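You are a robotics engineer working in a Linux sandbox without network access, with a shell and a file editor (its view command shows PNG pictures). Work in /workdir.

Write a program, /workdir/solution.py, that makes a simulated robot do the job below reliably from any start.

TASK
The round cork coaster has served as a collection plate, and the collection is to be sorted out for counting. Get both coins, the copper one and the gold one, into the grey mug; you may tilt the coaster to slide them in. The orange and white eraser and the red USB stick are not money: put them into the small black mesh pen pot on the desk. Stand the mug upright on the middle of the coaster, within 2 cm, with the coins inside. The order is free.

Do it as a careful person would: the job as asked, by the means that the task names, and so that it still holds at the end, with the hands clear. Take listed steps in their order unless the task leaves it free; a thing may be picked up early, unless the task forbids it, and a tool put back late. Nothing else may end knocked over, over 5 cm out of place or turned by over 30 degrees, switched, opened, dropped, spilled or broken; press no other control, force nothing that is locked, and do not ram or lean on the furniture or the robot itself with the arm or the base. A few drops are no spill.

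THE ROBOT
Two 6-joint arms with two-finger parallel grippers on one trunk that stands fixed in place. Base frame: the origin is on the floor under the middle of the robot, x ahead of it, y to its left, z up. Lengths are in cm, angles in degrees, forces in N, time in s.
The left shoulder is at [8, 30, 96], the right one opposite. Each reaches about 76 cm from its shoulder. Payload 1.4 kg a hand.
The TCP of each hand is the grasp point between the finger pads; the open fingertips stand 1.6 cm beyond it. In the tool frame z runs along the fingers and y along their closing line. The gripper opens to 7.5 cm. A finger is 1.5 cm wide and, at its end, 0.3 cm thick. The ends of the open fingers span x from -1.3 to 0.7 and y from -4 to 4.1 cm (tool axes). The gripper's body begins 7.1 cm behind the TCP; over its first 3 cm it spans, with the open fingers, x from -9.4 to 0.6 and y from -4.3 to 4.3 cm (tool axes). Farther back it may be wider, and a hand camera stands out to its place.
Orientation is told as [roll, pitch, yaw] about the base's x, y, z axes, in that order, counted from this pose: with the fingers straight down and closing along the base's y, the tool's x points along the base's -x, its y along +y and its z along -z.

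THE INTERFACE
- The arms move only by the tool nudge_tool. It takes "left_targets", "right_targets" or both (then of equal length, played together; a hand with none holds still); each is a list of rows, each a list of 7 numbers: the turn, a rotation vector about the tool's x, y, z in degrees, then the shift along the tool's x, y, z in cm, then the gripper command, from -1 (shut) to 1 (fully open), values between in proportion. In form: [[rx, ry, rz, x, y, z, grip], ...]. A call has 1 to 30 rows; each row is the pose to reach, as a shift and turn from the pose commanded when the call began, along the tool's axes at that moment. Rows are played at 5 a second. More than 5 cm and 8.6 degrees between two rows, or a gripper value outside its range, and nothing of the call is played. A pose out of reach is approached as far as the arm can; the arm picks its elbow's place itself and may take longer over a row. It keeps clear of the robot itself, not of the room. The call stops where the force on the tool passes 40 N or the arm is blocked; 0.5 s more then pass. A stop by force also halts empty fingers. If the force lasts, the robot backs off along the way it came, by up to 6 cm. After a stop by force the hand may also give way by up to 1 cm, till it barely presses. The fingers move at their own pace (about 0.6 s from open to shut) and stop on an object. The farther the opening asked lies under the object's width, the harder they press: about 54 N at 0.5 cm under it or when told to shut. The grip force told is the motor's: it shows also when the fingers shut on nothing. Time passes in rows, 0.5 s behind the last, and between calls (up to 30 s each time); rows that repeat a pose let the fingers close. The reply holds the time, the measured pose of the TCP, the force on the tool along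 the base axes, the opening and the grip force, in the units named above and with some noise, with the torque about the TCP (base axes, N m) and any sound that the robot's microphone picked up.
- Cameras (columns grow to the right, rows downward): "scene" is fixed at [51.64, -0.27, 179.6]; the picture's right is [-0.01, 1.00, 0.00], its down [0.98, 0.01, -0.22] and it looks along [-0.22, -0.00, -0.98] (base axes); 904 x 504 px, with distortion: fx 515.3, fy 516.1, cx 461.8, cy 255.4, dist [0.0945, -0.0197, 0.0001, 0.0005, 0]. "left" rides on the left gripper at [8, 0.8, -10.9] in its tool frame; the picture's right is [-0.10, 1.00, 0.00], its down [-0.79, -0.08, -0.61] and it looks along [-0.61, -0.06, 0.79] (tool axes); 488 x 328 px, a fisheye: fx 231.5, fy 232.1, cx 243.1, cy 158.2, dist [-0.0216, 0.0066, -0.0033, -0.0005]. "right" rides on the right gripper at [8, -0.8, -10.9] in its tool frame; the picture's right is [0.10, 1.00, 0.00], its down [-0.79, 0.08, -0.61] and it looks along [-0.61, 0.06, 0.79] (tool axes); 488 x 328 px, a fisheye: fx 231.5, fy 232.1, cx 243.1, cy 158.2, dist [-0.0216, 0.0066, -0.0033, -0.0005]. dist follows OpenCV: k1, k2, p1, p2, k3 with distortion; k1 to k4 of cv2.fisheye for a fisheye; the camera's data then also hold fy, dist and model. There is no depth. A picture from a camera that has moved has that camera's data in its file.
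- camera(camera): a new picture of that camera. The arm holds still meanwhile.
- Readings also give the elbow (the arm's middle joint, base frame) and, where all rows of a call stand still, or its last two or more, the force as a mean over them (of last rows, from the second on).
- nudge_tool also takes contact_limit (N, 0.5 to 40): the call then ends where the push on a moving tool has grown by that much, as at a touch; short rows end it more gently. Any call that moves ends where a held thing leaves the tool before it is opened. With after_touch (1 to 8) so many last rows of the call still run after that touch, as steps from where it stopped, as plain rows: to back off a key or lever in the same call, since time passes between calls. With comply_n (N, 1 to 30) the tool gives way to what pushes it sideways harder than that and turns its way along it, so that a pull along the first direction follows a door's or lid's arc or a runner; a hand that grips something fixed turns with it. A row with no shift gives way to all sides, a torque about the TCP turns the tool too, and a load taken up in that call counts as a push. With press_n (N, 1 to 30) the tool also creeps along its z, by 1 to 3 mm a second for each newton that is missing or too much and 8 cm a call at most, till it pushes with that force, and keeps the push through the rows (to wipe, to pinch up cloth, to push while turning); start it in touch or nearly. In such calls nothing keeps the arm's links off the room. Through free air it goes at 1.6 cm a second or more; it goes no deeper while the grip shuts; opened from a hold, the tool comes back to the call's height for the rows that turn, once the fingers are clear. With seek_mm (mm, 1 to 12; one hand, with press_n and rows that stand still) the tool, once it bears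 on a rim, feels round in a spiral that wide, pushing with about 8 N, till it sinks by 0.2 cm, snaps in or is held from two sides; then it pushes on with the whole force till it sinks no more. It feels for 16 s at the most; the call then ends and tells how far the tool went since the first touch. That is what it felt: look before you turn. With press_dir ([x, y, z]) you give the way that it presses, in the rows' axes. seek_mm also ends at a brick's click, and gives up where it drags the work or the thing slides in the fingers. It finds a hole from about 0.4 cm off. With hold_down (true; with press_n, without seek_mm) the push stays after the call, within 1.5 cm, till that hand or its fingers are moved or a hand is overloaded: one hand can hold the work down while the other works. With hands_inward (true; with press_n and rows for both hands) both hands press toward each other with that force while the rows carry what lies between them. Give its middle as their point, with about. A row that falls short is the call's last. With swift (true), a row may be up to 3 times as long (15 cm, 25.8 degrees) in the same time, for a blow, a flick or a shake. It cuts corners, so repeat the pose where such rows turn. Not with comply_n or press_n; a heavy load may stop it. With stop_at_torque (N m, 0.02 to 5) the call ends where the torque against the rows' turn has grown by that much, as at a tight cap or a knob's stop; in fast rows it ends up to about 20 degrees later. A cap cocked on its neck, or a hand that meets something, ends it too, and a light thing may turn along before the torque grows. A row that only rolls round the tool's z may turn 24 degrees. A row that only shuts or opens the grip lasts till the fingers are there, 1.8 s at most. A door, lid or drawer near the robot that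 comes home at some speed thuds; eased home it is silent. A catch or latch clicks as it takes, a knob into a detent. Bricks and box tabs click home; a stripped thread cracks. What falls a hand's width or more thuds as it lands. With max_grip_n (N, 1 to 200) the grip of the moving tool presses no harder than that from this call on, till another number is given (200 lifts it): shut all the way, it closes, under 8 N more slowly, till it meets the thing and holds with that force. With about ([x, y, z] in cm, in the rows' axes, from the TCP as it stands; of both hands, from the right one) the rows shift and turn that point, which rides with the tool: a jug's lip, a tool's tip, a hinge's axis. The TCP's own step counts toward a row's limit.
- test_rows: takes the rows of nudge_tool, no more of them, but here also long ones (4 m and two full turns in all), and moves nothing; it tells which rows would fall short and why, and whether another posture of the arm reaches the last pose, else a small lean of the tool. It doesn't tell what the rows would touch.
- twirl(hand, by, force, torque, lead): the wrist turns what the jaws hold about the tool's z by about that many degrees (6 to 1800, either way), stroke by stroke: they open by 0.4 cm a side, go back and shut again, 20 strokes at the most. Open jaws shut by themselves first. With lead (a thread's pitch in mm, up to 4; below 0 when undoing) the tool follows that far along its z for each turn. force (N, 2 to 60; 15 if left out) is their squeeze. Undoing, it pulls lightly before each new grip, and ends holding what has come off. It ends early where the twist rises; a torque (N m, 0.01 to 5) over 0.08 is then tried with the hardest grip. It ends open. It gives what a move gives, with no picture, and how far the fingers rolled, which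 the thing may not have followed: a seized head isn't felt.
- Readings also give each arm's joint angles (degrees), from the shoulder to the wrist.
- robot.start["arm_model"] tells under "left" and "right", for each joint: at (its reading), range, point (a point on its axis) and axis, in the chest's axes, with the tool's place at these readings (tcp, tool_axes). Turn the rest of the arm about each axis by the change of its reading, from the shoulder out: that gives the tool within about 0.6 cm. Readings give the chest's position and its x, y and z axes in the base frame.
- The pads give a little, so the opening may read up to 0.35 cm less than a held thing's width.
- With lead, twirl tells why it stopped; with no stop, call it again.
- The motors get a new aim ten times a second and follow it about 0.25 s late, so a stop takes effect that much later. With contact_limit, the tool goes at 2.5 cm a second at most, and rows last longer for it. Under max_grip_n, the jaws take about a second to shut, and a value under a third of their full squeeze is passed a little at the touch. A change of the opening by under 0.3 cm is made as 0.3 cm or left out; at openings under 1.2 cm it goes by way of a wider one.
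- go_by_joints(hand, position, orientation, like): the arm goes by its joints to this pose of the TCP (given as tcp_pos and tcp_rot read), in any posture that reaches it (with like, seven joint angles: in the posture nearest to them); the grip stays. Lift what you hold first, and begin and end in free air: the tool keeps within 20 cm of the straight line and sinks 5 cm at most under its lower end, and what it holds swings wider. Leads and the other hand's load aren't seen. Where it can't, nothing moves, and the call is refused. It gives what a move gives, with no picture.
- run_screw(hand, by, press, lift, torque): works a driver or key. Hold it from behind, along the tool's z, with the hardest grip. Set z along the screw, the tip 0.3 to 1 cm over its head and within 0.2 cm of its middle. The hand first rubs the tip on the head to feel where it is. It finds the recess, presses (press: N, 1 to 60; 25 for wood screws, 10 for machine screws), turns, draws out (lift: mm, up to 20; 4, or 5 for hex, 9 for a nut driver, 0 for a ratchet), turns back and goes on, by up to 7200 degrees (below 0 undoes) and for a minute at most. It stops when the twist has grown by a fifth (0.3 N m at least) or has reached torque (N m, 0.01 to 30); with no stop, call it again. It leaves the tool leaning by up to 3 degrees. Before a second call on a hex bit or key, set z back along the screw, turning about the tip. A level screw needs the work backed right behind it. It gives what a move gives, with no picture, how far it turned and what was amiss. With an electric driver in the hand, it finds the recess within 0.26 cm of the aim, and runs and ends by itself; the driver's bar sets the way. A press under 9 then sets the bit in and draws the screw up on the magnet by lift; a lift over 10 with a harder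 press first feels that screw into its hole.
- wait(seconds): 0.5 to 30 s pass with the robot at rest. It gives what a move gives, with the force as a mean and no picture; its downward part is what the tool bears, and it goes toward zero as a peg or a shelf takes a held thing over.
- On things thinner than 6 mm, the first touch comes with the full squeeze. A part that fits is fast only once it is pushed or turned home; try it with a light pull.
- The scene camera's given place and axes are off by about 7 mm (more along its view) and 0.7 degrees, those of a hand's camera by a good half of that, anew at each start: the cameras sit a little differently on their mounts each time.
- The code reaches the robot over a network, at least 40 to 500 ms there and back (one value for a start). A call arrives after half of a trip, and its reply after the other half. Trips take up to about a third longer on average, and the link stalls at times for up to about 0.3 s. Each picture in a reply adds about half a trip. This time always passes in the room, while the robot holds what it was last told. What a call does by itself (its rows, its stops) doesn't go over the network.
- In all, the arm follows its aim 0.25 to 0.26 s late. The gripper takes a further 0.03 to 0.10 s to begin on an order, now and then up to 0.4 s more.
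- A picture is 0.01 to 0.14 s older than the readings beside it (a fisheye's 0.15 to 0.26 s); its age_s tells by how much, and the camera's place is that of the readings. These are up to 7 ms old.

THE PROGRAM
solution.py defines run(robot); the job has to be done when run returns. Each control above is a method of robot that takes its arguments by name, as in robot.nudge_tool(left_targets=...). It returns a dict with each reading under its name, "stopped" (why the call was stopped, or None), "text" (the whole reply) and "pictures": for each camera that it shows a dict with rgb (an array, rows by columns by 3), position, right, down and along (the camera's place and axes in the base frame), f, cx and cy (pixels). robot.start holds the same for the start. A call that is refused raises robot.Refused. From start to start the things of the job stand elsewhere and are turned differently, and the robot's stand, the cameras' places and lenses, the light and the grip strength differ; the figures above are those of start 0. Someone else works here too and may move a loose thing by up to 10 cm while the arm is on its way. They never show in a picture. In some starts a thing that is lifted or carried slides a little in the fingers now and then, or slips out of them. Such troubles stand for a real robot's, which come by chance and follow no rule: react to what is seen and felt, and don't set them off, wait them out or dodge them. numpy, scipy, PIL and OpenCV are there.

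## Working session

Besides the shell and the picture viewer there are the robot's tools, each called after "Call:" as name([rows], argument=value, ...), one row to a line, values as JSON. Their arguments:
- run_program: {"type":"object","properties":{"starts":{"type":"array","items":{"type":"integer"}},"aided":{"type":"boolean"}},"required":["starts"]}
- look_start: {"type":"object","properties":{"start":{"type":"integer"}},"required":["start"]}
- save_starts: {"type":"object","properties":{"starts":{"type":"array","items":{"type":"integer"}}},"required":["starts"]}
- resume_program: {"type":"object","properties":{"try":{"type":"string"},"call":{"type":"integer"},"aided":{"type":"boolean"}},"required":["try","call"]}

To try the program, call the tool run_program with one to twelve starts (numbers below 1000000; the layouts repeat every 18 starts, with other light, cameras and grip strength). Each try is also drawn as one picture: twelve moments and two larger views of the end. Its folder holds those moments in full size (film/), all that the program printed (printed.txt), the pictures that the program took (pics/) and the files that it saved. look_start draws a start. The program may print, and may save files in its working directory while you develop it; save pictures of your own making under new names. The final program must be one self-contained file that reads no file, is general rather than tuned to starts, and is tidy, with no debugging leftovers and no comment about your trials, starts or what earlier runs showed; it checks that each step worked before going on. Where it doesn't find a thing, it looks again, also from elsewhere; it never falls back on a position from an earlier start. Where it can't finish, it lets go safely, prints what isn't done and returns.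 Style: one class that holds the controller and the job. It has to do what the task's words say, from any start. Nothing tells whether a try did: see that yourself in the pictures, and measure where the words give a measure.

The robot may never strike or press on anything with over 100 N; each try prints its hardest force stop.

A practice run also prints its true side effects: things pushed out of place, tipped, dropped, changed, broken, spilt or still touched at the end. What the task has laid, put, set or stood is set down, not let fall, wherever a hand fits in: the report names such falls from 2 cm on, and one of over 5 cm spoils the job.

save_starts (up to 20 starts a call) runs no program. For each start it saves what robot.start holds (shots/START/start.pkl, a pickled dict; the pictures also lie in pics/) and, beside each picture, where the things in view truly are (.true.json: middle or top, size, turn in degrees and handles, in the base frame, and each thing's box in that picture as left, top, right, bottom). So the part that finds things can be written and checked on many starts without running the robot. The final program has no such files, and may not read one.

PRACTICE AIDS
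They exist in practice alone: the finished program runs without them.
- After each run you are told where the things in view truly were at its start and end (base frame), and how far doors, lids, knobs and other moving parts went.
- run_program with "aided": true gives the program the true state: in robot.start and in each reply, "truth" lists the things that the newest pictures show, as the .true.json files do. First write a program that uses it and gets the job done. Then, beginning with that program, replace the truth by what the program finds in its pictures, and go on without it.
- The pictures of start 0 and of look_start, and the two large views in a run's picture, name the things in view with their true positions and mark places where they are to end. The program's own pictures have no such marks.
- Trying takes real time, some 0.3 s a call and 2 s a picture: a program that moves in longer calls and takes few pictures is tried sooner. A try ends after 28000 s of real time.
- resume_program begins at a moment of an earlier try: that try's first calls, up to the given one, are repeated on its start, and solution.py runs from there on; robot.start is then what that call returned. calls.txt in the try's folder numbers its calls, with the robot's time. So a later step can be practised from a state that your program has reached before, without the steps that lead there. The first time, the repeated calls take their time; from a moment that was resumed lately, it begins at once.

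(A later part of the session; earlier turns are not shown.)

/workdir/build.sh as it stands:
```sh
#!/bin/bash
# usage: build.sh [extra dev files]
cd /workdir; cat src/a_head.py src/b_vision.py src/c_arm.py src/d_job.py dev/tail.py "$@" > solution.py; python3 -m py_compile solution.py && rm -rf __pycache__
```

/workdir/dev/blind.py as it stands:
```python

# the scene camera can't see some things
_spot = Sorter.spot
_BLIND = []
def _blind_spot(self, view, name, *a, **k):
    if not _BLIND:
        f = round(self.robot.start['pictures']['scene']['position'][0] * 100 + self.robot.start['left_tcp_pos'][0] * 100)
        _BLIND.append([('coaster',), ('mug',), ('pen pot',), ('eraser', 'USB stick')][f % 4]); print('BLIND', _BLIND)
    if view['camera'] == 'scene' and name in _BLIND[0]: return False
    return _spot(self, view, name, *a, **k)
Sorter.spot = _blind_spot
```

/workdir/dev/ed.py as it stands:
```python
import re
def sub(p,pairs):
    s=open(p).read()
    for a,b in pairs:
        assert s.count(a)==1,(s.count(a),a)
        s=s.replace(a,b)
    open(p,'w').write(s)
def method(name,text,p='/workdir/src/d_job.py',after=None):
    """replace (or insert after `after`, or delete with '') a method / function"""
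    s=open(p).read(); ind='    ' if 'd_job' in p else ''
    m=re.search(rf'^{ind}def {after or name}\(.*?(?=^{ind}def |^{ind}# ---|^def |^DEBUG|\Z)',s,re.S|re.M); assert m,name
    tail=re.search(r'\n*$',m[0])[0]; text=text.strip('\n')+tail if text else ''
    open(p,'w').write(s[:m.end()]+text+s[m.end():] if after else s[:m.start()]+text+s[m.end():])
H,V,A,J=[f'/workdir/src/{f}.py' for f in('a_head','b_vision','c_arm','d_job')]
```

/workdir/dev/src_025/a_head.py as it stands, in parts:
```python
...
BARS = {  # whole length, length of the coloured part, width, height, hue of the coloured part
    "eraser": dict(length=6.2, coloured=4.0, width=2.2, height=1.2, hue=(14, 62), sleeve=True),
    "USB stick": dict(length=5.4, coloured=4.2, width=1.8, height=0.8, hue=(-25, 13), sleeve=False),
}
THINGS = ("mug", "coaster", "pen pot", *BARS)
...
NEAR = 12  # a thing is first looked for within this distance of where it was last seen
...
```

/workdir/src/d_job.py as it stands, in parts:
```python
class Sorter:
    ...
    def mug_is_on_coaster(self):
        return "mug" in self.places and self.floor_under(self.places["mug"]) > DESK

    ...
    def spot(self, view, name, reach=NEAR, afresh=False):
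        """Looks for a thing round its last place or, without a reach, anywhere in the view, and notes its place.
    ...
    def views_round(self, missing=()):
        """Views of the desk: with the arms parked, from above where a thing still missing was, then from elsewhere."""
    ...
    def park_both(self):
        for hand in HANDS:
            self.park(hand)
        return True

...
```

```bash
cd /workdir; ./lg 027_start22 | grep -i 'mug\|coaster\|!!!\|STOP\|HEARD' | grep -v '<scene> mug' | cut -c1-140 | sed -n 22,150p
```

```text
156 <left> mug 12 True: [51.2,8.3,84.4] 310.00 sh[0.1,0.7,-0.7] [(mug,0.83),(share,0.61,[-0.0,0.1,0.0])]
158 place_mug
163 <left> mug 12 True: [51.2,8.4,84.4] 310.00 sh[0.1,0.7,-0.6] [(mug,0.88),(share,0.73,[0.2,0.3,0.1])]
168 <left> mug: [51.2,8.4,84.4] 310.00 sh[0.3,0.3,-0.8] [(mug,0.97),(share,0.92,[-0.2,0.1,-0.2])]
176 grasp left mug (0.10,1.50) 200 <(72,3)>
189 held_rim <left> => [51.0,8.6,84.4]  [(mug,0.93),(share,0.53,[0.1,-0.4,-0.0])]
192 !!! RuntimeError('the mug has slid down in the fingers')
193 => None  [(mug,0.86),(share,0.47,[-0.2,-1.5,0.8])]
197 place_mug
204 <left> mug 12 True: [39.6,13.5,84.4] 310.00 sh[0.1,0.5,-1.1] [(mug,0.9),(share,0.43,[-0.1,-1.1,-0.3])]
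209 <left> mug: [39.6,13.5,84.4] 310.00 sh[0.3,1.1,-0.9] [(mug,0.94),(share,0.86,[-1.0,-1.9,0.2])]
213 <left> mug: [39.6,13.5,84.4] 310.00 sh[-0.1,1.6,-1.2] [(mug,1.0),(share,0.84,[-0.0,-1.7,-0.3])]
217 <left> mug: [39.6,13.5,84.4] 310.00 sh[-0.1,1.0,-0.9] [(mug,1.09),(share,0.97,[-0.6,-0.2,0.3])]
225 grasp left mug (0.10,1.50) 200 <(72,3)>
233 !!! RuntimeError('the mug slid in the fingers')
238 place_mug
247 <left> mug 12 True: [38.7,13.0,84.4] 310.00 sh[0.1,0.7,-0.9] [(mug,0.92),(share,0.56,[-0.5,-1.4,0.0])]
254 <left> mug: [38.7,13.0,84.4] 310.00 sh[0.3,0.6,-1.2] [(mug,1.01),(share,0.76,[-0.8,-1.3,-0.3])]
261 grasp left mug (0.10,1.50) 200 <(72,3)>
269 held_rim <left> => [38.6,13.3,84.4]  [(mug,0.93),(share,0.47,[0.8,-1.1,0.2])]
273 held_rim <left> => [38.5,13.2,84.4]  [(mug,1.01),(share,0.43,[0.7,-1.2,0.1])]
273 <left> coaster: NO  [(coaster,0.37),(share,0.16,[0.0,0.0,-0.0])]
278 place_mug
286 <left> mug 12 True: [28.7,16.3,84.9] 310.00 sh[0.1,0.7,-0.8] [(mug,0.87),(share,0.54,[0.7,1.2,0.3])]
292 <left> mug: [28.7,16.3,84.9] 310.00 sh[0.5,0.5,-0.9] [(mug,0.82),(share,0.57,[0.9,1.7,-0.1])]
296 grasp left mug (0.10,1.50) 200 <(72,3)>
305 held_rim <left> => [28.1,16.8,84.9]  [(mug,1.06),(share,0.52,[-0.2,1.1,-0.1])]
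307 !!! RuntimeError('the mug slid in the fingers')
311 place_mug
320 <left> mug 12 True: [32.7,15.1,84.9] 310.00 sh[0.2,0.7,-1.2] [(mug,0.76),(share,0.42,[0.9,1.1,-0.3])]
327 <left> mug: [32.7,15.1,84.9] 310.00 sh[0.3,0.8,-0.8] [(mug,0.95),(share,0.86,[0.3,0.6,0.4])]
332 grasp left mug (0.10,1.50) 200 <(72,3)>
340 held_rim <left> => [32.3,15.2,84.9]  [(mug,0.9),(share,0.53,[-0.4,-0.3,0.2])]
346 place_mug
350 <scene> coaster 12 True: [30.4,15.6,75.6]  [(coaster,0.85)]
355 <left> mug 12 True: [33.1,15.5,84.9] 310.00 sh[0.2,0.7,-0.9] [(mug,0.98),(share,0.58,[0.1,0.6,-0.0])]
362 <left> mug: [33.1,15.5,84.9] 310.00 sh[0.5,1.0,-0.6] [(mug,0.99),(share,0.77,[0.1,0.3,0.2])]
367 grasp left mug (0.10,1.50) 200 <(72,3)>
375 held_rim <left> => [32.8,15.6,84.9]  [(mug,0.88),(share,0.53,[0.3,0.2,-0.1])]
379 place_mug
383 <scene> coaster 12 True: [30.8,16.0,75.6]  [(coaster,0.74)]
388 <left> mug 12 True: [32.0,15.2,84.9] 310.00 sh[0.2,0.7,-0.5] [(mug,0.92),(share,0.71,[0.2,-0.1,0.1])]
392 <scene> coaster 12 True: [30.0,16.2,75.6]  [(coaster,0.94)]
467 . r 2r  -> [56.8,-10.5,87.6] [-3.4,-44.4,52.3] w=2.7 F=[-0.1,-0.4,1.5]  HEARD thud
474 place_mug
480 <left> mug 12 True: [32.2,15.3,84.9] 310.00 sh[0.2,0.7,-0.6] [(mug,1.0),(share,0.74,[0.3,0.7,-0.0])]
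487 <left> mug: [32.2,15.3,84.9] 310.00 sh[0.4,0.5,-0.7] [(mug,0.99),(share,0.87,[-0.8,0.5,-0.2])]
492 grasp left mug (0.10,1.50) 200 <(72,3)>
504 held_rim <left> => [32.1,15.7,84.9]  [(mug,1.02),(share,0.51,[0.4,-0.1,-0.1])]
509 place_mug
518 <left> mug 12 True: [31.2,16.2,84.9] 285.00 sh[0.2,0.7,-0.5] [(mug,0.98),(share,0.67,[0.1,-0.3,0.2])]
```

```bash
cd /workdir; ./lg 027_start22 262 392 -m | grep -v '<scene> mug\|travel\|home_in\|workable\|survey\|level\|notice' | cut -c1-150 | awk '!/^[0-9]+ \. l [0-9][0-9]r/' | sed -n 1,130p
```

```text
262 . l 2r {'max_grip_n': 200} -> [36.6,16.1,84.9] [6.7,-13.4,15.9] w=0.57 F=[-2.5,0.8,0.9]
262 take_up left
263 . l 1r  -> [36.4,16.2,85.0] [7.0,-13.0,15.8] w=0.57 F=[-3.3,0.9,-1.5]
264 . l 1r  -> [36.2,16.3,85.3] [7.7,-12.3,15.8] w=0.57 F=[-1.5,1.4,-3.1]
265 . l 1r  -> [36.5,16.2,85.7] [7.2,-12.8,15.9] w=0.57 F=[4.8,-2.6,-5.2]
266 . l 1r  -> [36.7,16.0,86.6] [6.6,-13.5,16.0] w=0.57 F=[3.2,-1.6,-5.5]
266 carry left [28.8,19.7,85.9] y17/l15/r1
267 . l 3r  -> [34.2,17.1,87.1] [6.5,-13.6,15.9] w=0.57 F=[4.6,-3.1,-2.8]
269 held_rim <left> => [38.6,13.3,84.4]  [(mug,0.93),(share,0.47,[0.8,-1.1,0.2])]
270 . l 3r  -> [31.3,18.2,87.3] [6.3,-13.8,16.1] w=0.57 F=[6.8,-3.0,-2.2]
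271 . l 3r  -> [28.6,18.9,87.4] [6.5,-13.7,16.0] w=0.57 F=[4.9,-1.3,-3.5]
273 held_rim <left> => [38.5,13.2,84.4]  [(mug,1.01),(share,0.43,[0.7,-1.2,0.1])]
273 <left> coaster: NO  [(coaster,0.37),(share,0.16,[0.0,0.0,-0.0])]
274 set_down left 3.00
275 . l 9r {'press_n': 4} -> [28.6,19.0,85.4] [5.9,-14.3,16.2] w=0.57 F=[-0.5,-0.8,2.6]
276 . l 4r {'press_n': 5} -> [28.6,19.0,85.4] [5.9,-14.4,16.2] w=0.57 F=[0.5,-0.6,4.4]
276 release left 3.00
277 . l 2r  -> [29.0,18.8,85.3] [5.2,-15.1,16.4] w=3.57 F=[0.0,0.3,2.1]
278 . l 4r  -> [28.8,18.7,88.5] [6.2,-14.1,16.1] w=3.57 F=[2.2,-0.3,-2.2]
278 place_mug
280 . l 2r  -> [39.9,30.6,89.0] [0.0,-0.4,0.2] w=3.57 F=[0.9,-0.4,2.5]
283 . l 1r  -> [28.9,15.1,90.8] [6.3,-7.4,10.0] w=3.57 F=[0.2,0.7,-2.5]
286 <left> mug 12 True: [28.7,16.3,84.9] 310.00 sh[0.1,0.7,-0.8] [(mug,0.87),(share,0.54,[0.7,1.2,0.3])]
288 . l 1r  -> [40.1,30.5,91.2] [0.2,-0.9,-0.1] w=3.57 F=[-5.0,-0.8,-0.9]
289 . l 2r  -> [39.8,30.6,88.5] [0.2,-0.4,0.0] w=3.57 F=[1.6,-0.7,1.8]
289 best_hand f carry the mug to the coaster => left
292 <left> mug: [28.7,16.3,84.9] 310.00 sh[0.5,0.5,-0.9] [(mug,0.82),(share,0.57,[0.9,1.7,-0.1])]
294 . l 1r  -> [27.0,19.4,88.5] [3.5,-15.9,13.5] w=3.57 F=[4.2,-3.7,1.4]
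294 lower left [27.5,19.8,84.1] y14/l15/r0
295 . l 2r  -> [27.0,19.4,86.9] [3.1,-16.5,13.2] w=3.57 F=[-0.7,-1.9,2.3]
296 . l 2r  -> [27.0,19.5,85.1] [3.8,-15.8,13.0] w=3.57 F=[-1.3,0.5,2.4]
296 grasp left mug (0.10,1.50) 200 <(72,3)>
297 . l 2r {'max_grip_n': 200} -> [27.0,19.5,85.1] [3.9,-16.0,12.9] w=0.53 F=[-0.2,0.5,2.0]
297 take_up left
298 . l 1r  -> [26.8,19.6,85.2] [4.4,-15.5,12.7] w=0.53 F=[-0.3,1.5,-2.5]
299 . l 1r  -> [26.2,19.8,85.6] [5.6,-14.1,12.4] w=0.53 F=[2.1,-1.3,-4.3]
300 . l 1r  -> [26.9,19.7,86.4] [4.2,-15.9,13.0] w=0.53 F=[0.6,0.1,-3.5]
301 . l 1r  -> [27.0,19.4,87.0] [4.1,-16.1,12.9] w=0.53 F=[-0.7,0.9,-5.3]
301 carry left [31.4,19.1,85.7] y14/l15/r0
302 . l 2r  -> [29.0,18.9,87.2] [3.5,-16.6,13.1] w=0.53 F=[-4.5,1.5,-3.7]
303 . l 2r  -> [31.0,18.8,86.7] [3.7,-16.4,13.0] w=0.53 F=[-5.2,1.9,-4.2]
305 held_rim <left> => [28.1,16.8,84.9]  [(mug,1.06),(share,0.52,[-0.2,1.1,-0.1])]
306 . l 1r  -> [31.7,18.2,86.6] [3.7,-16.4,13.0] w=0.87 F=[-1.5,0.8,-0.2]
306 mind_slip left
307 !!! RuntimeError('the mug slid in the fingers')
307 set_down left 3
308 . l 9r {'press_n': 4} -> [32.0,18.0,85.8] [3.4,-16.7,13.0] w=0.49 F=[0.9,-0.2,2.9]
309 . l 4r {'press_n': 5} -> [32.1,18.0,85.8] [3.3,-16.9,13.0] w=0.49 F=[-0.2,-0.5,3.4]
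309 release left 3
310 . l 2r  -> [32.4,17.8,85.7] [2.6,-17.5,13.1] w=3.5 F=[0.4,0.1,2.7]
311 . l 4r  -> [32.2,17.8,88.9] [3.4,-16.4,13.0] w=3.5 F=[0.5,0.4,-2.0]
311 place_mug
313 . l 1r  -> [39.7,30.4,91.1] [-0.2,0.3,0.5] w=3.5 F=[-2.3,-0.6,1.1]
314 . l 2r  -> [40.1,30.4,88.8] [0.1,-0.7,0.1] w=3.5 F=[-0.9,-0.8,1.7]
317 . l 1r  -> [27.7,16.2,90.5] [3.3,-2.6,-31.2] w=3.5 F=[0.3,0.3,-2.7]
320 <left> mug 12 True: [32.7,15.1,84.9] 310.00 sh[0.2,0.7,-1.2] [(mug,0.76),(share,0.42,[0.9,1.1,-0.3])]
321 . l 8r  -> [39.8,30.2,92.7] [0.6,-1.5,0.0] w=3.5 F=[-1.5,-0.2,0.0]
322 . l 1r  -> [40.1,30.2,91.5] [0.1,-0.6,0.0] w=3.5 F=[1.9,-0.8,1.5]
323 . l 2r  -> [39.9,30.4,88.6] [0.1,-0.3,0.1] w=3.5 F=[0.2,-0.3,1.8]
323 best_hand f carry the mug to the coaster => left
325 . l 1r  -> [29.3,16.9,90.9] [1.4,-17.7,45.5] w=3.5 F=[1.7,0.1,-1.8]
327 <left> mug: [32.7,15.1,84.9] 310.00 sh[0.3,0.8,-0.8] [(mug,0.95),(share,0.86,[0.3,0.6,0.4])]
329 . l 2r  -> [29.9,16.4,89.1] [-0.7,-18.4,46.1] w=3.5 F=[0.8,0.8,2.1]
330 . l 1r  -> [29.4,16.6,88.3] [0.6,-18.2,45.7] w=3.5 F=[0.0,1.6,1.2]
330 lower left [29.7,17.4,84.1] y46/l15/r0
331 . l 2r  -> [29.5,16.8,86.5] [0.4,-18.2,45.9] w=3.5 F=[-0.8,1.1,1.3]
332 . l 2r  -> [29.4,16.7,84.9] [0.4,-18.2,45.9] w=3.5 F=[0.0,-0.3,3.1]
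332 grasp left mug (0.10,1.50) 200 <(72,3)>
333 . l 2r {'max_grip_n': 200} -> [29.3,16.7,84.7] [0.9,-18.1,45.6] w=0.61 F=[-1.0,1.4,1.8]
333 take_up left
334 . l 1r  -> [29.0,16.9,84.8] [2.0,-17.9,45.3] w=0.61 F=[-0.8,1.2,-3.4]
335 . l 1r  -> [28.6,17.1,85.2] [3.0,-17.6,45.0] w=0.61 F=[2.9,0.1,-5.8]
336 . l 1r  -> [29.3,16.7,86.1] [0.9,-18.0,45.7] w=0.61 F=[3.7,-3.0,-4.3]
337 . l 1r  -> [29.1,16.6,86.6] [1.0,-18.1,45.3] w=0.61 F=[0.6,0.5,-4.1]
337 carry left [29.7,17.9,85.4] y46/l15/r0
338 . l 1r  -> [29.6,16.7,86.6] [0.4,-18.2,45.4] w=0.61 F=[0.5,-2.4,-4.4]
340 held_rim <left> => [32.3,15.2,84.9]  [(mug,0.9),(share,0.53,[-0.4,-0.3,0.2])]
341 . l 1r  -> [30.0,17.1,86.5] [-0.2,-18.2,46.0] w=0.61 F=[-2.1,0.0,-1.1]
342 . l 1r  -> [29.8,17.1,86.0] [0.7,-17.9,46.0] w=0.61 F=[3.0,-1.1,-2.1]
342 set_down left 3.00
343 . l 9r {'press_n': 4} -> [29.9,17.0,84.8] [0.5,-18.0,46.0] w=0.61 F=[0.0,-0.5,3.5]
344 . l 4r {'press_n': 5} -> [30.0,17.0,84.7] [0.3,-18.1,46.0] w=0.61 F=[-0.2,-0.7,5.1]
344 release left 3.00
345 . l 2r  -> [30.5,16.7,84.8] [-1.3,-18.4,46.5] w=3.61 F=[-0.5,0.2,2.1]
346 . l 4r  -> [30.1,16.8,87.9] [0.2,-18.1,46.1] w=3.61 F=[-0.4,1.1,-2.2]
346 place_mug
348 . l 1r  -> [40.0,30.3,91.0] [0.2,-0.3,0.2] w=3.61 F=[-2.3,-1.7,0.0]
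349 . l 2r  -> [40.0,30.5,88.6] [0.2,-0.7,0.2] w=3.61 F=[-5.2,-1.5,0.5]
350 <scene> coaster 12 True: [30.4,15.6,75.6]  [(coaster,0.85)]
352 . l 1r  -> [30.0,15.9,90.4] [3.4,-4.6,-29.4] w=3.61 F=[1.9,1.3,-2.0]
355 <left> mug 12 True: [33.1,15.5,84.9] 310.00 sh[0.2,0.7,-0.9] [(mug,0.98),(share,0.58,[0.1,0.6,-0.0])]
356 . l 8r  -> [39.9,30.3,92.5] [0.1,-1.6,0.3] w=3.61 F=[0.2,-0.3,0.1]
357 . l 1r  -> [40.1,30.3,91.3] [0.1,-1.0,0.2] w=3.61 F=[-0.3,-1.0,1.3]
358 . l 2r  -> [40.0,30.4,88.5] [0.1,-0.2,0.3] w=3.61 F=[0.8,-1.2,1.6]
358 best_hand f carry the mug to the coaster => left
360 . l 1r  -> [29.1,16.3,90.5] [-0.5,-18.3,62.3] w=3.61 F=[1.1,1.1,-3.1]
362 <left> mug: [33.1,15.5,84.9] 310.00 sh[0.5,1.0,-0.6] [(mug,0.99),(share,0.77,[0.1,0.3,0.2])]
364 . l 2r  -> [29.8,15.8,89.0] [-2.7,-18.4,62.7] w=3.61 F=[0.0,0.6,1.5]
365 . l 1r  -> [29.3,15.9,88.1] [-1.6,-18.3,62.3] w=3.61 F=[2.2,-1.4,1.8]
365 lower left [29.7,16.9,84.1] y62/l15/r0
366 . l 2r  -> [29.2,15.9,86.3] [-1.1,-18.4,62.1] w=3.61 F=[-1.9,2.4,1.0]
367 . l 2r  -> [29.3,15.9,84.7] [-1.2,-18.4,62.2] w=3.61 F=[1.0,0.0,3.0]
367 grasp left mug (0.10,1.50) 200 <(72,3)>
368 . l 2r {'max_grip_n': 200} -> [29.2,15.9,84.7] [-1.0,-18.4,62.2] w=0.57 F=[-0.5,0.6,0.8]
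368 take_up left
369 . l 1r  -> [28.9,16.1,84.8] [0.0,-18.5,61.8] w=0.57 F=[-0.8,1.3,-5.0]
370 . l 1r  -> [28.6,16.4,85.0] [1.3,-18.6,61.7] w=0.57 F=[-0.3,1.2,-4.6]
371 . l 1r  -> [29.1,15.8,85.8] [-0.8,-18.3,62.3] w=0.57 F=[3.3,0.2,-6.0]
372 . l 1r  -> [29.1,15.9,86.6] [-1.1,-18.3,62.3] w=0.57 F=[0.2,0.6,-5.1]
372 carry left [28.2,17.0,85.6] y62/l15/r0
373 . l 2r  -> [28.1,15.8,86.5] [-1.4,-18.2,62.2] w=0.57 F=[2.6,-1.0,-2.5]
375 held_rim <left> => [32.8,15.6,84.9]  [(mug,0.88),(share,0.53,[0.3,0.2,-0.1])]
375 set_down left 3.00
376 . l 9r {'press_n': 4} -> [28.3,15.7,84.7] [-2.5,-18.1,62.7] w=0.57 F=[-0.6,-0.4,3.4]
377 . l 4r {'press_n': 5} -> [28.3,15.7,84.7] [-2.6,-18.1,62.7] w=0.57 F=[0.3,-0.8,4.2]
377 release left 3.00
378 . l 2r  -> [28.9,15.4,84.7] [-4.3,-18.1,63.1] w=3.57 F=[-0.8,0.8,2.1]
379 . l 4r  -> [28.6,15.4,87.9] [-3.0,-18.3,62.6] w=3.57 F=[0.3,1.3,-2.5]
379 place_mug
381 . l 1r  -> [40.0,30.2,90.8] [0.2,-0.3,0.1] w=3.57 F=[-4.8,-1.9,-0.7]
382 . l 2r  -> [40.2,30.5,88.6] [0.2,-0.8,0.2] w=3.57 F=[1.1,-1.2,0.5]
383 <scene> coaster 12 True: [30.8,16.0,75.6]  [(coaster,0.74)]
385 . l 1r  -> [29.6,15.5,90.3] [1.6,-3.2,30.0] w=3.57 F=[-0.7,0.7,-3.0]
388 <left> mug 12 True: [32.0,15.2,84.9] 310.00 sh[0.2,0.7,-0.5] [(mug,0.92),(share,0.71,[0.2,-0.1,0.1])]
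390 . l 1r  -> [40.0,30.4,90.8] [0.0,-0.4,0.1] w=3.57 F=[2.9,-0.8,1.2]
391 . l 2r  -> [40.2,30.4,88.6] [0.1,-0.5,0.0] w=3.57 F=[-0.6,-0.5,2.0]
391 stow eraser
392 <scene> coaster 12 True: [30.0,16.2,75.6]  [(coaster,0.94)]
392 <scene> eraser None: [60.5,-0.6,75.6] 335.00 [(0.4,[60.5,-0.5])]
392 take_bar right eraser
```

```bash
cd /workdir; cat > /tmp/e2.py <<'EOF'
import sys; sys.path.insert(0,'/workdir/dev')
from ed import *
method('survey','''
    def survey(self, *needed):
        """Finds the needed things anew, and the tall things too if the first view shows them. Gives that view."""
        missing, first, pair = set(needed), None, {"mug", "coaster"} & set(needed)
        for view in self.views_round(missing):
            for name in THINGS:
                if name in missing or (first is None and name not in BARS):
                    anywhere = name in missing and name in self.places
                    if self.spot(view, name, NEAR, True) or (anywhere and self.spot(view, name, None, True)):
                        missing.discard(name)
            if missing & pair and self.mug_is_on_coaster():
                missing |= pair  # how the mug stands on the coaster is judged within one view
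            first = first or view
            self.first_view = self.first_view or view
            if not missing:
                if view is not first:
                    self.park_both()
                return first
        raise LookupError(f"the {' and the '.join(sorted(missing))} can't be seen")
''')
EOF
python3 /tmp/e2.py; ./build.sh dev/blind.py
```

```text
(no output)
```

Call:
run_program(starts=[22,30,27,33])

```text
start 22: the program ran to its end; ended at 643 s after 534 calls; force stops 0; side effects: none; picture: runs/028_start22/film.png
truly, at the start (base frame, cm): coin middle [29.8, 14.5, 75.7], turned 7.0 degrees; mug middle [44.8, 3.6, 79.7], turned -45.0 degrees; coin middle [33.7, 15.0, 75.7], turned 7.0 degrees; eraser middle [60.2, -0.8, 75.6], turned -25.0 degrees; pen pot middle [56.5, -11.7, 79.9], turned -111.0 degrees; red usb stick middle [45.9, -8.5, 75.4], turned 143.0 degrees; coaster top [31.7, 15.3, 75.6], turned 7.0 degrees; smart watch middle [43.1, 31.1, 75.5], turned 47.0 degrees; buckle watch strap middle [39.2, 34.8, 75.2], turned to 0.9 degrees (shut -20.0, open 75.0); pen middle [44.8, 23.5, 75.5], turned -43.0 degrees; long watch strap middle [47.9, 26.7, 75.2], turned to 0.8 degrees (shut -20.0, open 75.0); control key middle [57.0, 29.1, 77.6], slid to -0.0 (shut 0.0, open 0.4); coaster middle [31.7, 15.3, 75.3], turned 7.0 degrees; blue phone middle [29.5, 44.3, 75.4], turned 56.0 degrees; system key middle [58.6, 27.3, 77.6], slid to -0.0 (shut 0.0, open 0.4); shift key middle [59.1, 29.7, 77.6], slid to -0.0 (shut 0.0, open 0.4)
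truly, at the end (base frame, cm): coin middle [28.9, 15.6, 76.4], turned -167.0 degrees; mug middle [32.1, 14.7, 80.3], turned -48.0 degrees; coin middle [31.5, 16.1, 76.4], turned 5.0 degrees; eraser middle [60.2, -0.8, 75.6], turned -25.0 degrees; pen pot middle [53.5, -5.9, 79.9], turned -110.0 degrees; red usb stick middle [52.8, -5.6, 75.8], turned 164.0 degrees; coaster top [31.0, 16.0, 75.6], turned 7.0 degrees; smart watch middle [43.1, 31.1, 75.5], turned 47.0 degrees; buckle watch strap middle [39.2, 34.8, 75.2], turned to 0.9 degrees (shut -20.0, open 75.0); pen middle [44.8, 23.5, 75.5], turned -43.0 degrees; long watch strap middle [47.9, 26.7, 75.2], turned to 0.8 degrees (shut -20.0, open 75.0); control key middle [57.0, 29.1, 77.6], slid to -0.0 (shut 0.0, open 0.4); coaster middle [31.0, 16.0, 75.3], turned 7.0 degrees; system key middle [58.6, 27.3, 77.6], slid to -0.0 (shut 0.0, open 0.4); shift key middle [59.1, 29.7, 77.6], slid to -0.0 (shut 0.0, open 0.4); blue phone middle [29.5, 44.3, 75.4], turned 56.0 degrees
truly, parts that move: buckle watch strap turns from -20 (shut) to 75 (open) degrees: 0.9 at the start, 0.9 to 0.9 on the way, 0.9 at the end; long watch strap turns from -20 (shut) to 75 (open) degrees: 0.8 at the start, 0.8 to 0.8 on the way, 0.8 at the end; control key slides from 0 (shut) to 4 (open) mm: -0 at the start, -0 to -0 on the way, -0 at the end; system key slides from 0 (shut) to 4 (open) mm: -0 at the start, -0 to -0 on the way, -0 at the end; shift key slides from 0 (shut) to 4 (open) mm: -0 at the start, -0 to -0 on the way, -0 at the end; earbud case lid turns from 0 (shut) to 105 (open) degrees: -0 at the start, -0 to -0 on the way, -0 at the end; alt key slides from 0 (shut) to 4 (open) mm: -0 at the start, -0 to -0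 on the way, -0 at the end; space bar slides from 0 (shut) to 4 (open) mm: -0 at the start, -0 to -0 on the way, -0 at the end
BLIND [('mug',)]
Setback: the left hand doesn't see the eraser.
Setback: the left arm has no way to take the eraser.
Setback: the left hand doesn't see the eraser.
Setback: the left arm has no way to take the eraser.
Setback: the left hand doesn't see the eraser.
Setback: the left arm has no way to take the eraser.
Setback: the left hand doesn't see the eraser.
Setback: the left hand doesn't see the eraser.
Setback: the left hand doesn't see the eraser.
Setback: the left arm has no way to take the eraser.
Setback: the left arm has no way to take the eraser.
Setback: the left hand doesn't see the eraser.
Setback: the left hand doesn't see the eraser.
Setback: the left hand doesn't see the eraser.
Not done: putting the eraser into the pen pot.
calls 534, clock 643, cpu 37

start 30: the program ran to its end; ended at 467 s after 383 calls; force stops 0; side effects: none; picture: runs/028_start30/film.png
truly, at the start (base frame, cm): coin middle [35.2, 5.6, 75.7], turned 141.0 degrees; mug middle [47.6, 0.4, 79.7], turned -45.0 degrees; coin middle [32.1, 8.2, 75.7], turned 141.0 degrees; eraser middle [51.8, -10.2, 75.6], turned 94.0 degrees; pen pot middle [61.4, -14.4, 79.9], turned -51.0 degrees; red usb stick middle [42.4, -12.0, 75.4], turned 143.0 degrees; coaster top [33.4, 6.5, 75.6], turned 141.0 degrees; smart watch middle [39.6, 27.6, 75.5], turned 47.0 degrees; buckle watch strap middle [35.7, 31.2, 75.2], turned to 0.9 degrees (shut -20.0, open 75.0); long watch strap middle [44.3, 23.2, 75.2], turned to 0.8 degrees (shut -20.0, open 75.0); pen middle [41.2, 20.0, 75.5], turned -43.0 degrees; control key middle [53.5, 25.5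, 77.6], slid to -0.0 (shut 0.0, open 0.4); shift key middle [55.5, 26.1, 77.6], slid to -0.0 (shut 0.0, open 0.4); system key middle [55.1, 23.8, 77.6], slid to -0.0 (shut 0.0, open 0.4); caps lock key middle [56.6, 27.8, 77.7], slid to -0.0 (shut 0.0, open 0.4); phone charging disc middle [52.4, 46.1, 88.1], turned to -0.0 degrees (shut 0.0, open 73.0)
truly, at the end (base frame, cm): coin middle [30.2, 9.2, 76.6], turned 72.0 degrees; mug middle [31.4, 6.7, 80.3], turned -64.0 degrees; coin middle [30.8, 8.9, 76.4], turned 111.0 degrees; eraser middle [61.7, -14.5, 76.0], turned 91.0 degrees; pen pot middle [61.5, -14.4, 79.9], turned -51.0 degrees; red usb stick middle [59.5, -13.8, 76.5], turned 1.0 degrees; coaster top [30.4, 7.7, 75.6], turned 133.0 degrees; smart watch middle [39.6, 27.6, 75.5], turned 47.0 degrees; buckle watch strap middle [35.7, 31.2, 75.2], turned to 0.9 degrees (shut -20.0, open 75.0); long watch strap middle [44.3, 23.2, 75.2], turned to 0.8 degrees (shut -20.0, open 75.0); pen middle [41.2, 20.0, 75.5], turned -43.0 degrees; control key middle [53.5, 25.5, 77.6], slid to -0.0 (shut 0.0, open 0.4); shift key middle [55.5, 26.1, 77.6], slid to -0.0 (shut 0.0, open 0.4); system key middle [55.1, 23.8, 77.6], slid to -0.0 (shut 0.0, open 0.4); caps lock key middle [56.6, 27.8, 77.7], slid to -0.0 (shut 0.0, open 0.4); phone charging disc middle [52.4, 46.1, 88.1], turned to -0.0 degrees (shut 0.0, open 73.0)
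truly, parts that move: buckle watch strap turns from -20 (shut) to 75 (open) degrees: 0.9 at the start, 0.9 to 0.9 on the way, 0.9 at the end; long watch strap turns from -20 (shut) to 75 (open) degrees: 0.8 at the start, 0.8 to 0.8 on the way, 0.8 at the end; control key slides from 0 (shut) to 4 (open) mm: -0 at the start, -0 to -0 on the way, -0 at the end; shift key slides from 0 (shut) to 4 (open) mm: -0 at the start, -0 to -0 on the way, -0 at the end; system key slides from 0 (shut) to 4 (open) mm: -0 at the start, -0 to -0 on the way, -0 at the end; caps lock key slides from 0 (shut) to 4 (open) mm: -0 at the start, -0 to -0 on the way, -0 at the end; phone charging disc turns from 0 (shut) to 73 (open) degrees: -0 at the start, -0 to -0 on the way, -0 at the end; earbud case lid turns from 0 (shut) to 105 (open) degrees: -0 at the start, -0 to -0 on the way, -0 at the end
BLIND [('mug',)]
The job is done.
calls 383, clock 467, cpu 22

start 27: the program ran to its end; ended at 466 s after 344 calls; force stops 0; side effects: none; picture: runs/028_start27/film.png
truly, at the start (base frame, cm): coin middle [22.0, -7.5, 75.7], turned -1.0 degrees; mug middle [35.4, -28.2, 79.7], turned -90.0 degrees; coin middle [26.0, -7.5, 75.7], turned -1.0 degrees; eraser middle [38.1, -58.9, 75.6], turned -88.0 degrees; pen pot middle [30.9, -50.2, 79.9], turned -92.0 degrees; red usb stick middle [21.5, -48.5, 75.4], turned 98.0 degrees; coaster top [24.0, -7.0, 75.6], turned -1.0 degrees; desk lamp middle [39.6, 39.2, 95.5], turned 85.0 degrees; pen middle [43.3, -25.0, 75.5], turned -88.0 degrees; earbud case lid middle [45.5, -40.0, 77.1], turned to -0.0 degrees (shut 0.0, open 105.0); long watch strap middle [47.7, -25.0, 75.2], turned to 0.8 degrees (shut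 -20.0, open 75.0); earbud case middle [45.5, -40.0, 75.8], turned -98.0 degrees; desk lamp switch middle [33.5, 44.0, 77.2], slid to -0.0 (shut 0.0, open 0.2); smart watch middle [47.5, -18.5, 75.5], turned 2.0 degrees; control key middle [55.9, -29.8, 77.6], slid to -0.0 (shut 0.0, open 0.4); system key middle [55.8, -32.1, 77.6], slid to -0.0 (shut 0.0, open 0.4)
truly, at the end (base frame, cm): coin middle [25.8, -6.6, 76.6], turned -3.0 degrees; mug middle [25.2, -8.2, 80.3], turned -93.0 degrees; eraser middle [30.9, -49.7, 76.0], turned 66.0 degrees; pen pot middle [31.3, -49.9, 79.9], turned -91.0 degrees; red usb stick middle [33.0, -50.3, 75.8], turned -155.0 degrees; coaster top [25.0, -6.4, 75.6], turned -5.0 degrees; desk lamp middle [39.6, 39.2, 95.5], turned 85.0 degrees; pen middle [43.3, -25.0, 75.5], turned -88.0 degrees; earbud case lid middle [45.5, -40.0, 77.1], turned to -0.0 degrees (shut 0.0, open 105.0); long watch strap middle [47.7, -25.0, 75.2], turned to 0.8 degrees (shut -20.0, open 75.0); earbud case middle [45.5, -40.0, 75.8], turned -98.0 degrees; desk lamp switch middle [33.5, 44.0, 77.2], slid to -0.0 (shut 0.0, open 0.2); smart watch middle [47.5, -18.5, 75.5], turned 2.0 degrees; control key middle [55.9, -29.8, 77.6], slid to -0.0 (shut 0.0, open 0.4); system key middle [55.8, -32.1, 77.6], slid to -0.0 (shut 0.0, open 0.4); alt key middle [55.7, -34.5, 77.6], slid to -0.0 (shut 0.0, open 0.4)
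truly, parts that move: earbud case lid turns from 0 (shut) to 105 (open) degrees: -0 at the start, -0 to -0 on the way, -0 at the end; long watch strap turns from -20 (shut) to 75 (open) degrees: 0.8 at the start, 0.8 to 0.8 on the way, 0.8 at the end; desk lamp switch slides from 0 (shut) to 2 (open) mm: -0 at the start, -0 to -0 on the way, -0 at the end; control key slides from 0 (shut) to 4 (open) mm: -0 at the start, -0 to -0 on the way, -0 at the end; system key slides from 0 (shut) to 4 (open) mm: -0 at the start, -0 to -0 on the way, -0 at the end; buckle watch strap turns from -20 (shut) to 75 (open) degrees: 0.9 at the start, 0.9 to 0.9 on the way, 0.9 at the end; alt key slides from 0 (shut) to 4 (open) mm: -0 at the start, -0 to -0 on the way, -0 at the end; shift key slides from 0 (shut) to 4 (open) mm: -0 at the start, -0 to -0 on the way, -0 at the end
BLIND [('coaster',)]
The job is done.
calls 344, clock 465, cpu 21

start 33: the program ran to its end; ended at 490 s after 335 calls; force stops 0; side effects: none; picture: runs/028_start33/film.png
truly, at the start (base frame, cm): coin middle [26.1, -2.0, 75.7], turned -50.0 degrees; mug middle [39.9, 0.5, 79.7], turned -45.0 degrees; coin middle [28.7, -5.0, 75.7], turned -50.0 degrees; eraser middle [52.0, -6.4, 75.6], turned -89.0 degrees; pen pot middle [53.2, -24.5, 79.9], turned 95.0 degrees; red usb stick middle [42.4, -19.1, 75.4], turned 143.0 degrees; coaster top [27.8, -3.2, 75.6], turned -50.0 degrees; buckle watch strap middle [35.7, 24.1, 75.2], turned to 0.9 degrees (shut -20.0, open 75.0); smart watch middle [39.6, 20.5, 75.5], turned 47.0 degrees; blue phone middle [26.0, 33.7, 75.4], turned 56.0 degrees; long watch strap middle [44.3, 16.1, 75.2], turned to 0.8 degrees (shut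 -20.0, open 75.0); control key middle [53.5, 18.5, 77.6], slid to -0.0 (shut 0.0, open 0.4); pen middle [41.2, 12.9, 75.5], turned -43.0 degrees; charging stand middle [55.3, 38.2, 81.7], turned -34.0 degrees; shift key middle [55.5, 19.1, 77.6], slid to -0.0 (shut 0.0, open 0.4); caps lock key middle [56.6, 20.7, 77.7], slid to -0.0 (shut 0.0, open 0.4)
truly, at the end (base frame, cm): coin middle [26.0, -4.0, 76.4], turned -25.0 degrees; mug middle [28.5, -3.7, 80.3], turned -39.0 degrees; coin middle [26.3, -4.2, 76.6], turned -5.0 degrees; eraser middle [53.8, -24.8, 76.0], turned 61.0 degrees; pen pot middle [53.2, -24.5, 79.9], turned 95.0 degrees; red usb stick middle [51.3, -24.7, 76.6], turned 151.0 degrees; coaster top [26.5, -1.7, 75.6], turned -47.0 degrees; buckle watch strap middle [35.7, 24.1, 75.2], turned to 0.9 degrees (shut -20.0, open 75.0); smart watch middle [39.6, 20.5, 75.5], turned 47.0 degrees; blue phone middle [26.0, 33.7, 75.4], turned 56.0 degrees; long watch strap middle [44.3, 16.1, 75.2], turned to 0.8 degrees (shut -20.0, open 75.0); control key middle [53.5, 18.5, 77.6], slid to -0.0 (shut 0.0, open 0.4); pen middle [41.2, 12.9, 75.5], turned -43.0 degrees; charging stand middle [55.3, 38.2, 81.7], turned -34.0 degrees; shift key middle [55.5, 19.1, 77.6], slid to -0.0 (shut 0.0, open 0.4); caps lock key middle [56.6, 20.7, 77.7], slid to -0.0 (shut 0.0, open 0.4)
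truly, parts that move: buckle watch strap turns from -20 (shut) to 75 (open) degrees: 0.9 at the start, 0.9 to 0.9 on the way, 0.9 at the end; long watch strap turns from -20 (shut) to 75 (open) degrees: 0.8 at the start, 0.8 to 0.8 on the way, 0.8 at the end; control key slides from 0 (shut) to 4 (open) mm: -0 at the start, -0 to -0 on the way, -0 at the end; shift key slides from 0 (shut) to 4 (open) mm: -0 at the start, -0 to -0 on the way, -0 at the end; caps lock key slides from 0 (shut) to 4 (open) mm: -0 at the start, -0 to -0 on the way, -0 at the end; phone charging disc turns from 0 (shut) to 73 (open) degrees: -0 at the start, -0 to -0 on the way, -0 at the end; earbud case lid turns from 0 (shut) to 105 (open) degrees: -0 at the start, -0 to -0 on the way, -0 at the end; system key slides from 0 (shut) to 4 (open) mm: -0 at the start, -0 to -0 on the way, -0 at the end
BLIND [('mug',)]
Setback: the mug slid in the fingers.
Setback: something is in the way under the right hand.
Setback: the mug slid in the fingers.
The job is done.
calls 335, clock 490, cpu 19
```

```bash
cd /workdir; ./lg 028_start22 | grep -n 'stow' | head -3; ./lg 028_start22 200 330 -m | grep -v '^[0-9]* \. \|<scene> mug\|home_in\|survey\|level ' | cut -c1-170 | sed -n '/stow/,$p' | head -60
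```

```text
70:225 stow eraser
75:240 stow eraser
79:258 stow eraser
225 stow eraser
226 <scene> eraser None: [60.5,-0.6,75.6] 335.00 [(0.4,[60.5,-0.5])]
226 take_bar left eraser
226 workable {[55.2,0.3,90.0] left cost=1.36 y-9/l30/r0} look at the eraser =>
226 travel left [55.2,0.3,90.0] y-9/l30/r0 within=0.90
229 <left> eraser: [60.5,-0.6,75.6] 334.00 sh[-0.2,1.8,-0.3] [(0.44,[60.8,-1.9])]
230 notice_moves {'pen pot','mug'} => ()  [(pen pot,0.31)]
230 workable {[54.0,0.5,90.0] left cost=1.39 y-9/l35/r0} look at the eraser =>
230 workable {[60.1,0.1,77.0] width=2.20 left cost=4.35 y-40/l40/r-12} take the eraser =>
230 travel left [60.1,0.1,80.0] y-40/l40/r-12 within=0.40
231 lower left [60.1,0.1,80.0] y-40/l40/r-12 within=2.00
239 <left> eraser: NO  [(1.56,[61.6,-1.6])]
240 notice_moves {'pen pot','mug','eraser'} => ()  [(1.87,[45.1,-14.5]),(pen pot,0.63)]
240 !!! RuntimeError("the left hand doesn't see the eraser")
240 stow eraser
240 travel left [39.9,30.8,88.2] y0/l-3/r-2 within=1.00
244 take_bar left eraser
244 workable {[55.2,0.4,90.0] left cost=1.36 y-9/l30/r-0} look at the eraser =>
244 travel left [55.2,0.4,90.0] y-9/l30/r-0 within=0.90
247 <left> eraser: [60.5,-0.5,75.6] 334.00 sh[-0.2,1.8,-0.3] [(0.43,[60.8,-1.9])]
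248 notice_moves {'pen pot','mug'} => ()  [(pen pot,0.32)]
248 workable {[54.0,0.5,90.0] left cost=1.39 y-9/l35/r0} look at the eraser =>
248 workable {[60.1,0.1,77.0] width=2.20 left cost=4.83 y-40/l40/r-12} take the eraser =>
248 travel left [60.1,0.1,80.0] y-40/l40/r-12 within=0.40
249 lower left [60.1,0.1,80.0] y-40/l40/r-12 within=2.00
257 <left> eraser: [60.5,-0.5,75.6] 342.00 sh[-1.2,2.9,-0.3] [(1.46,[61.5,-1.6])]
258 notice_moves {'pen pot','mug'} => ()  [(pen pot,0.64)]
258 !!! RuntimeError('the left arm has no way to take the eraser')
258 stow eraser
258 travel left [39.9,31.0,88.2] y0/l-3/r-2 within=1.00
262 take_bar left eraser
262 workable {[55.2,0.3,90.0] left cost=1.36 y-9/l30/r0} look at the eraser =>
262 travel left [55.2,0.3,90.0] y-9/l30/r0 within=0.90
265 <left> eraser: [60.5,-0.6,75.6] 334.00 sh[-0.2,1.8,-0.3] [(0.47,[60.7,-1.7])]
266 notice_moves {'pen pot','mug'} => ()  [(pen pot,0.32)]
266 workable {[54.0,0.5,90.0] left cost=1.39 y-9/l35/r-0} look at the eraser =>
266 workable {[60.1,0.1,77.0] width=2.20 left cost=5.35 y-40/l40/r-12} take the eraser =>
266 travel left [60.1,0.1,80.0] y-40/l40/r-12 within=0.40
267 lower left [60.1,0.1,80.0] y-40/l40/r-12 within=2.00
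276 <left> eraser: NO  [(1.52,[61.6,-1.6])]
277 notice_moves {'pen pot','mug','eraser'} => ()  [(1.88,[45.1,-14.5]),(pen pot,0.63)]
277 !!! RuntimeError("the left hand doesn't see the eraser")
277 stow eraser
277 travel left [39.8,31.0,88.2] y0/l-3/r-2 within=1.00
281 take_bar left eraser
281 workable {[55.2,0.3,90.0] left cost=1.36 y-9/l30/r0} look at the eraser =>
281 travel left [55.2,0.3,90.0] y-9/l30/r0 within=0.90
284 <left> eraser: [60.5,-0.6,75.6] 334.00 sh[-0.2,1.8,-0.3] [(0.47,[60.7,-1.7])]
285 notice_moves {'pen pot','mug'} => ()  [(pen pot,0.33)]
285 workable {[54.0,0.5,90.0] left cost=1.39 y-9/l35/r-0} look at the eraser =>
285 workable {[60.1,0.1,77.0] width=2.20 left cost=5.85 y-40/l40/r-12} take the eraser =>
285 travel left [60.1,0.1,80.0] y-40/l40/r-12 within=0.40
286 lower left [60.1,0.1,80.0] y-40/l40/r-12 within=2.00
294 <left> eraser: [60.5,-0.6,75.6] 341.00 sh[-1.3,3.0,-0.3] [(1.42,[61.7,-1.8])]
295 notice_moves {'pen pot','mug'} => ()  [(pen pot,0.64)]
295 !!! RuntimeError('the left arm has no way to take the eraser')
295 stow eraser
295 travel left [39.8,31.1,88.2] y0/l-3/r-2 within=1.00
299 take_bar left eraser
299 workable {[55.2,0.3,90.0] left cost=1.36 y-9/l30/r-0} look at the eraser =>
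```

```bash
cd /workdir; ./sheet 028_start22 226 229 239 240 257 294
```

```text
(no output)
```

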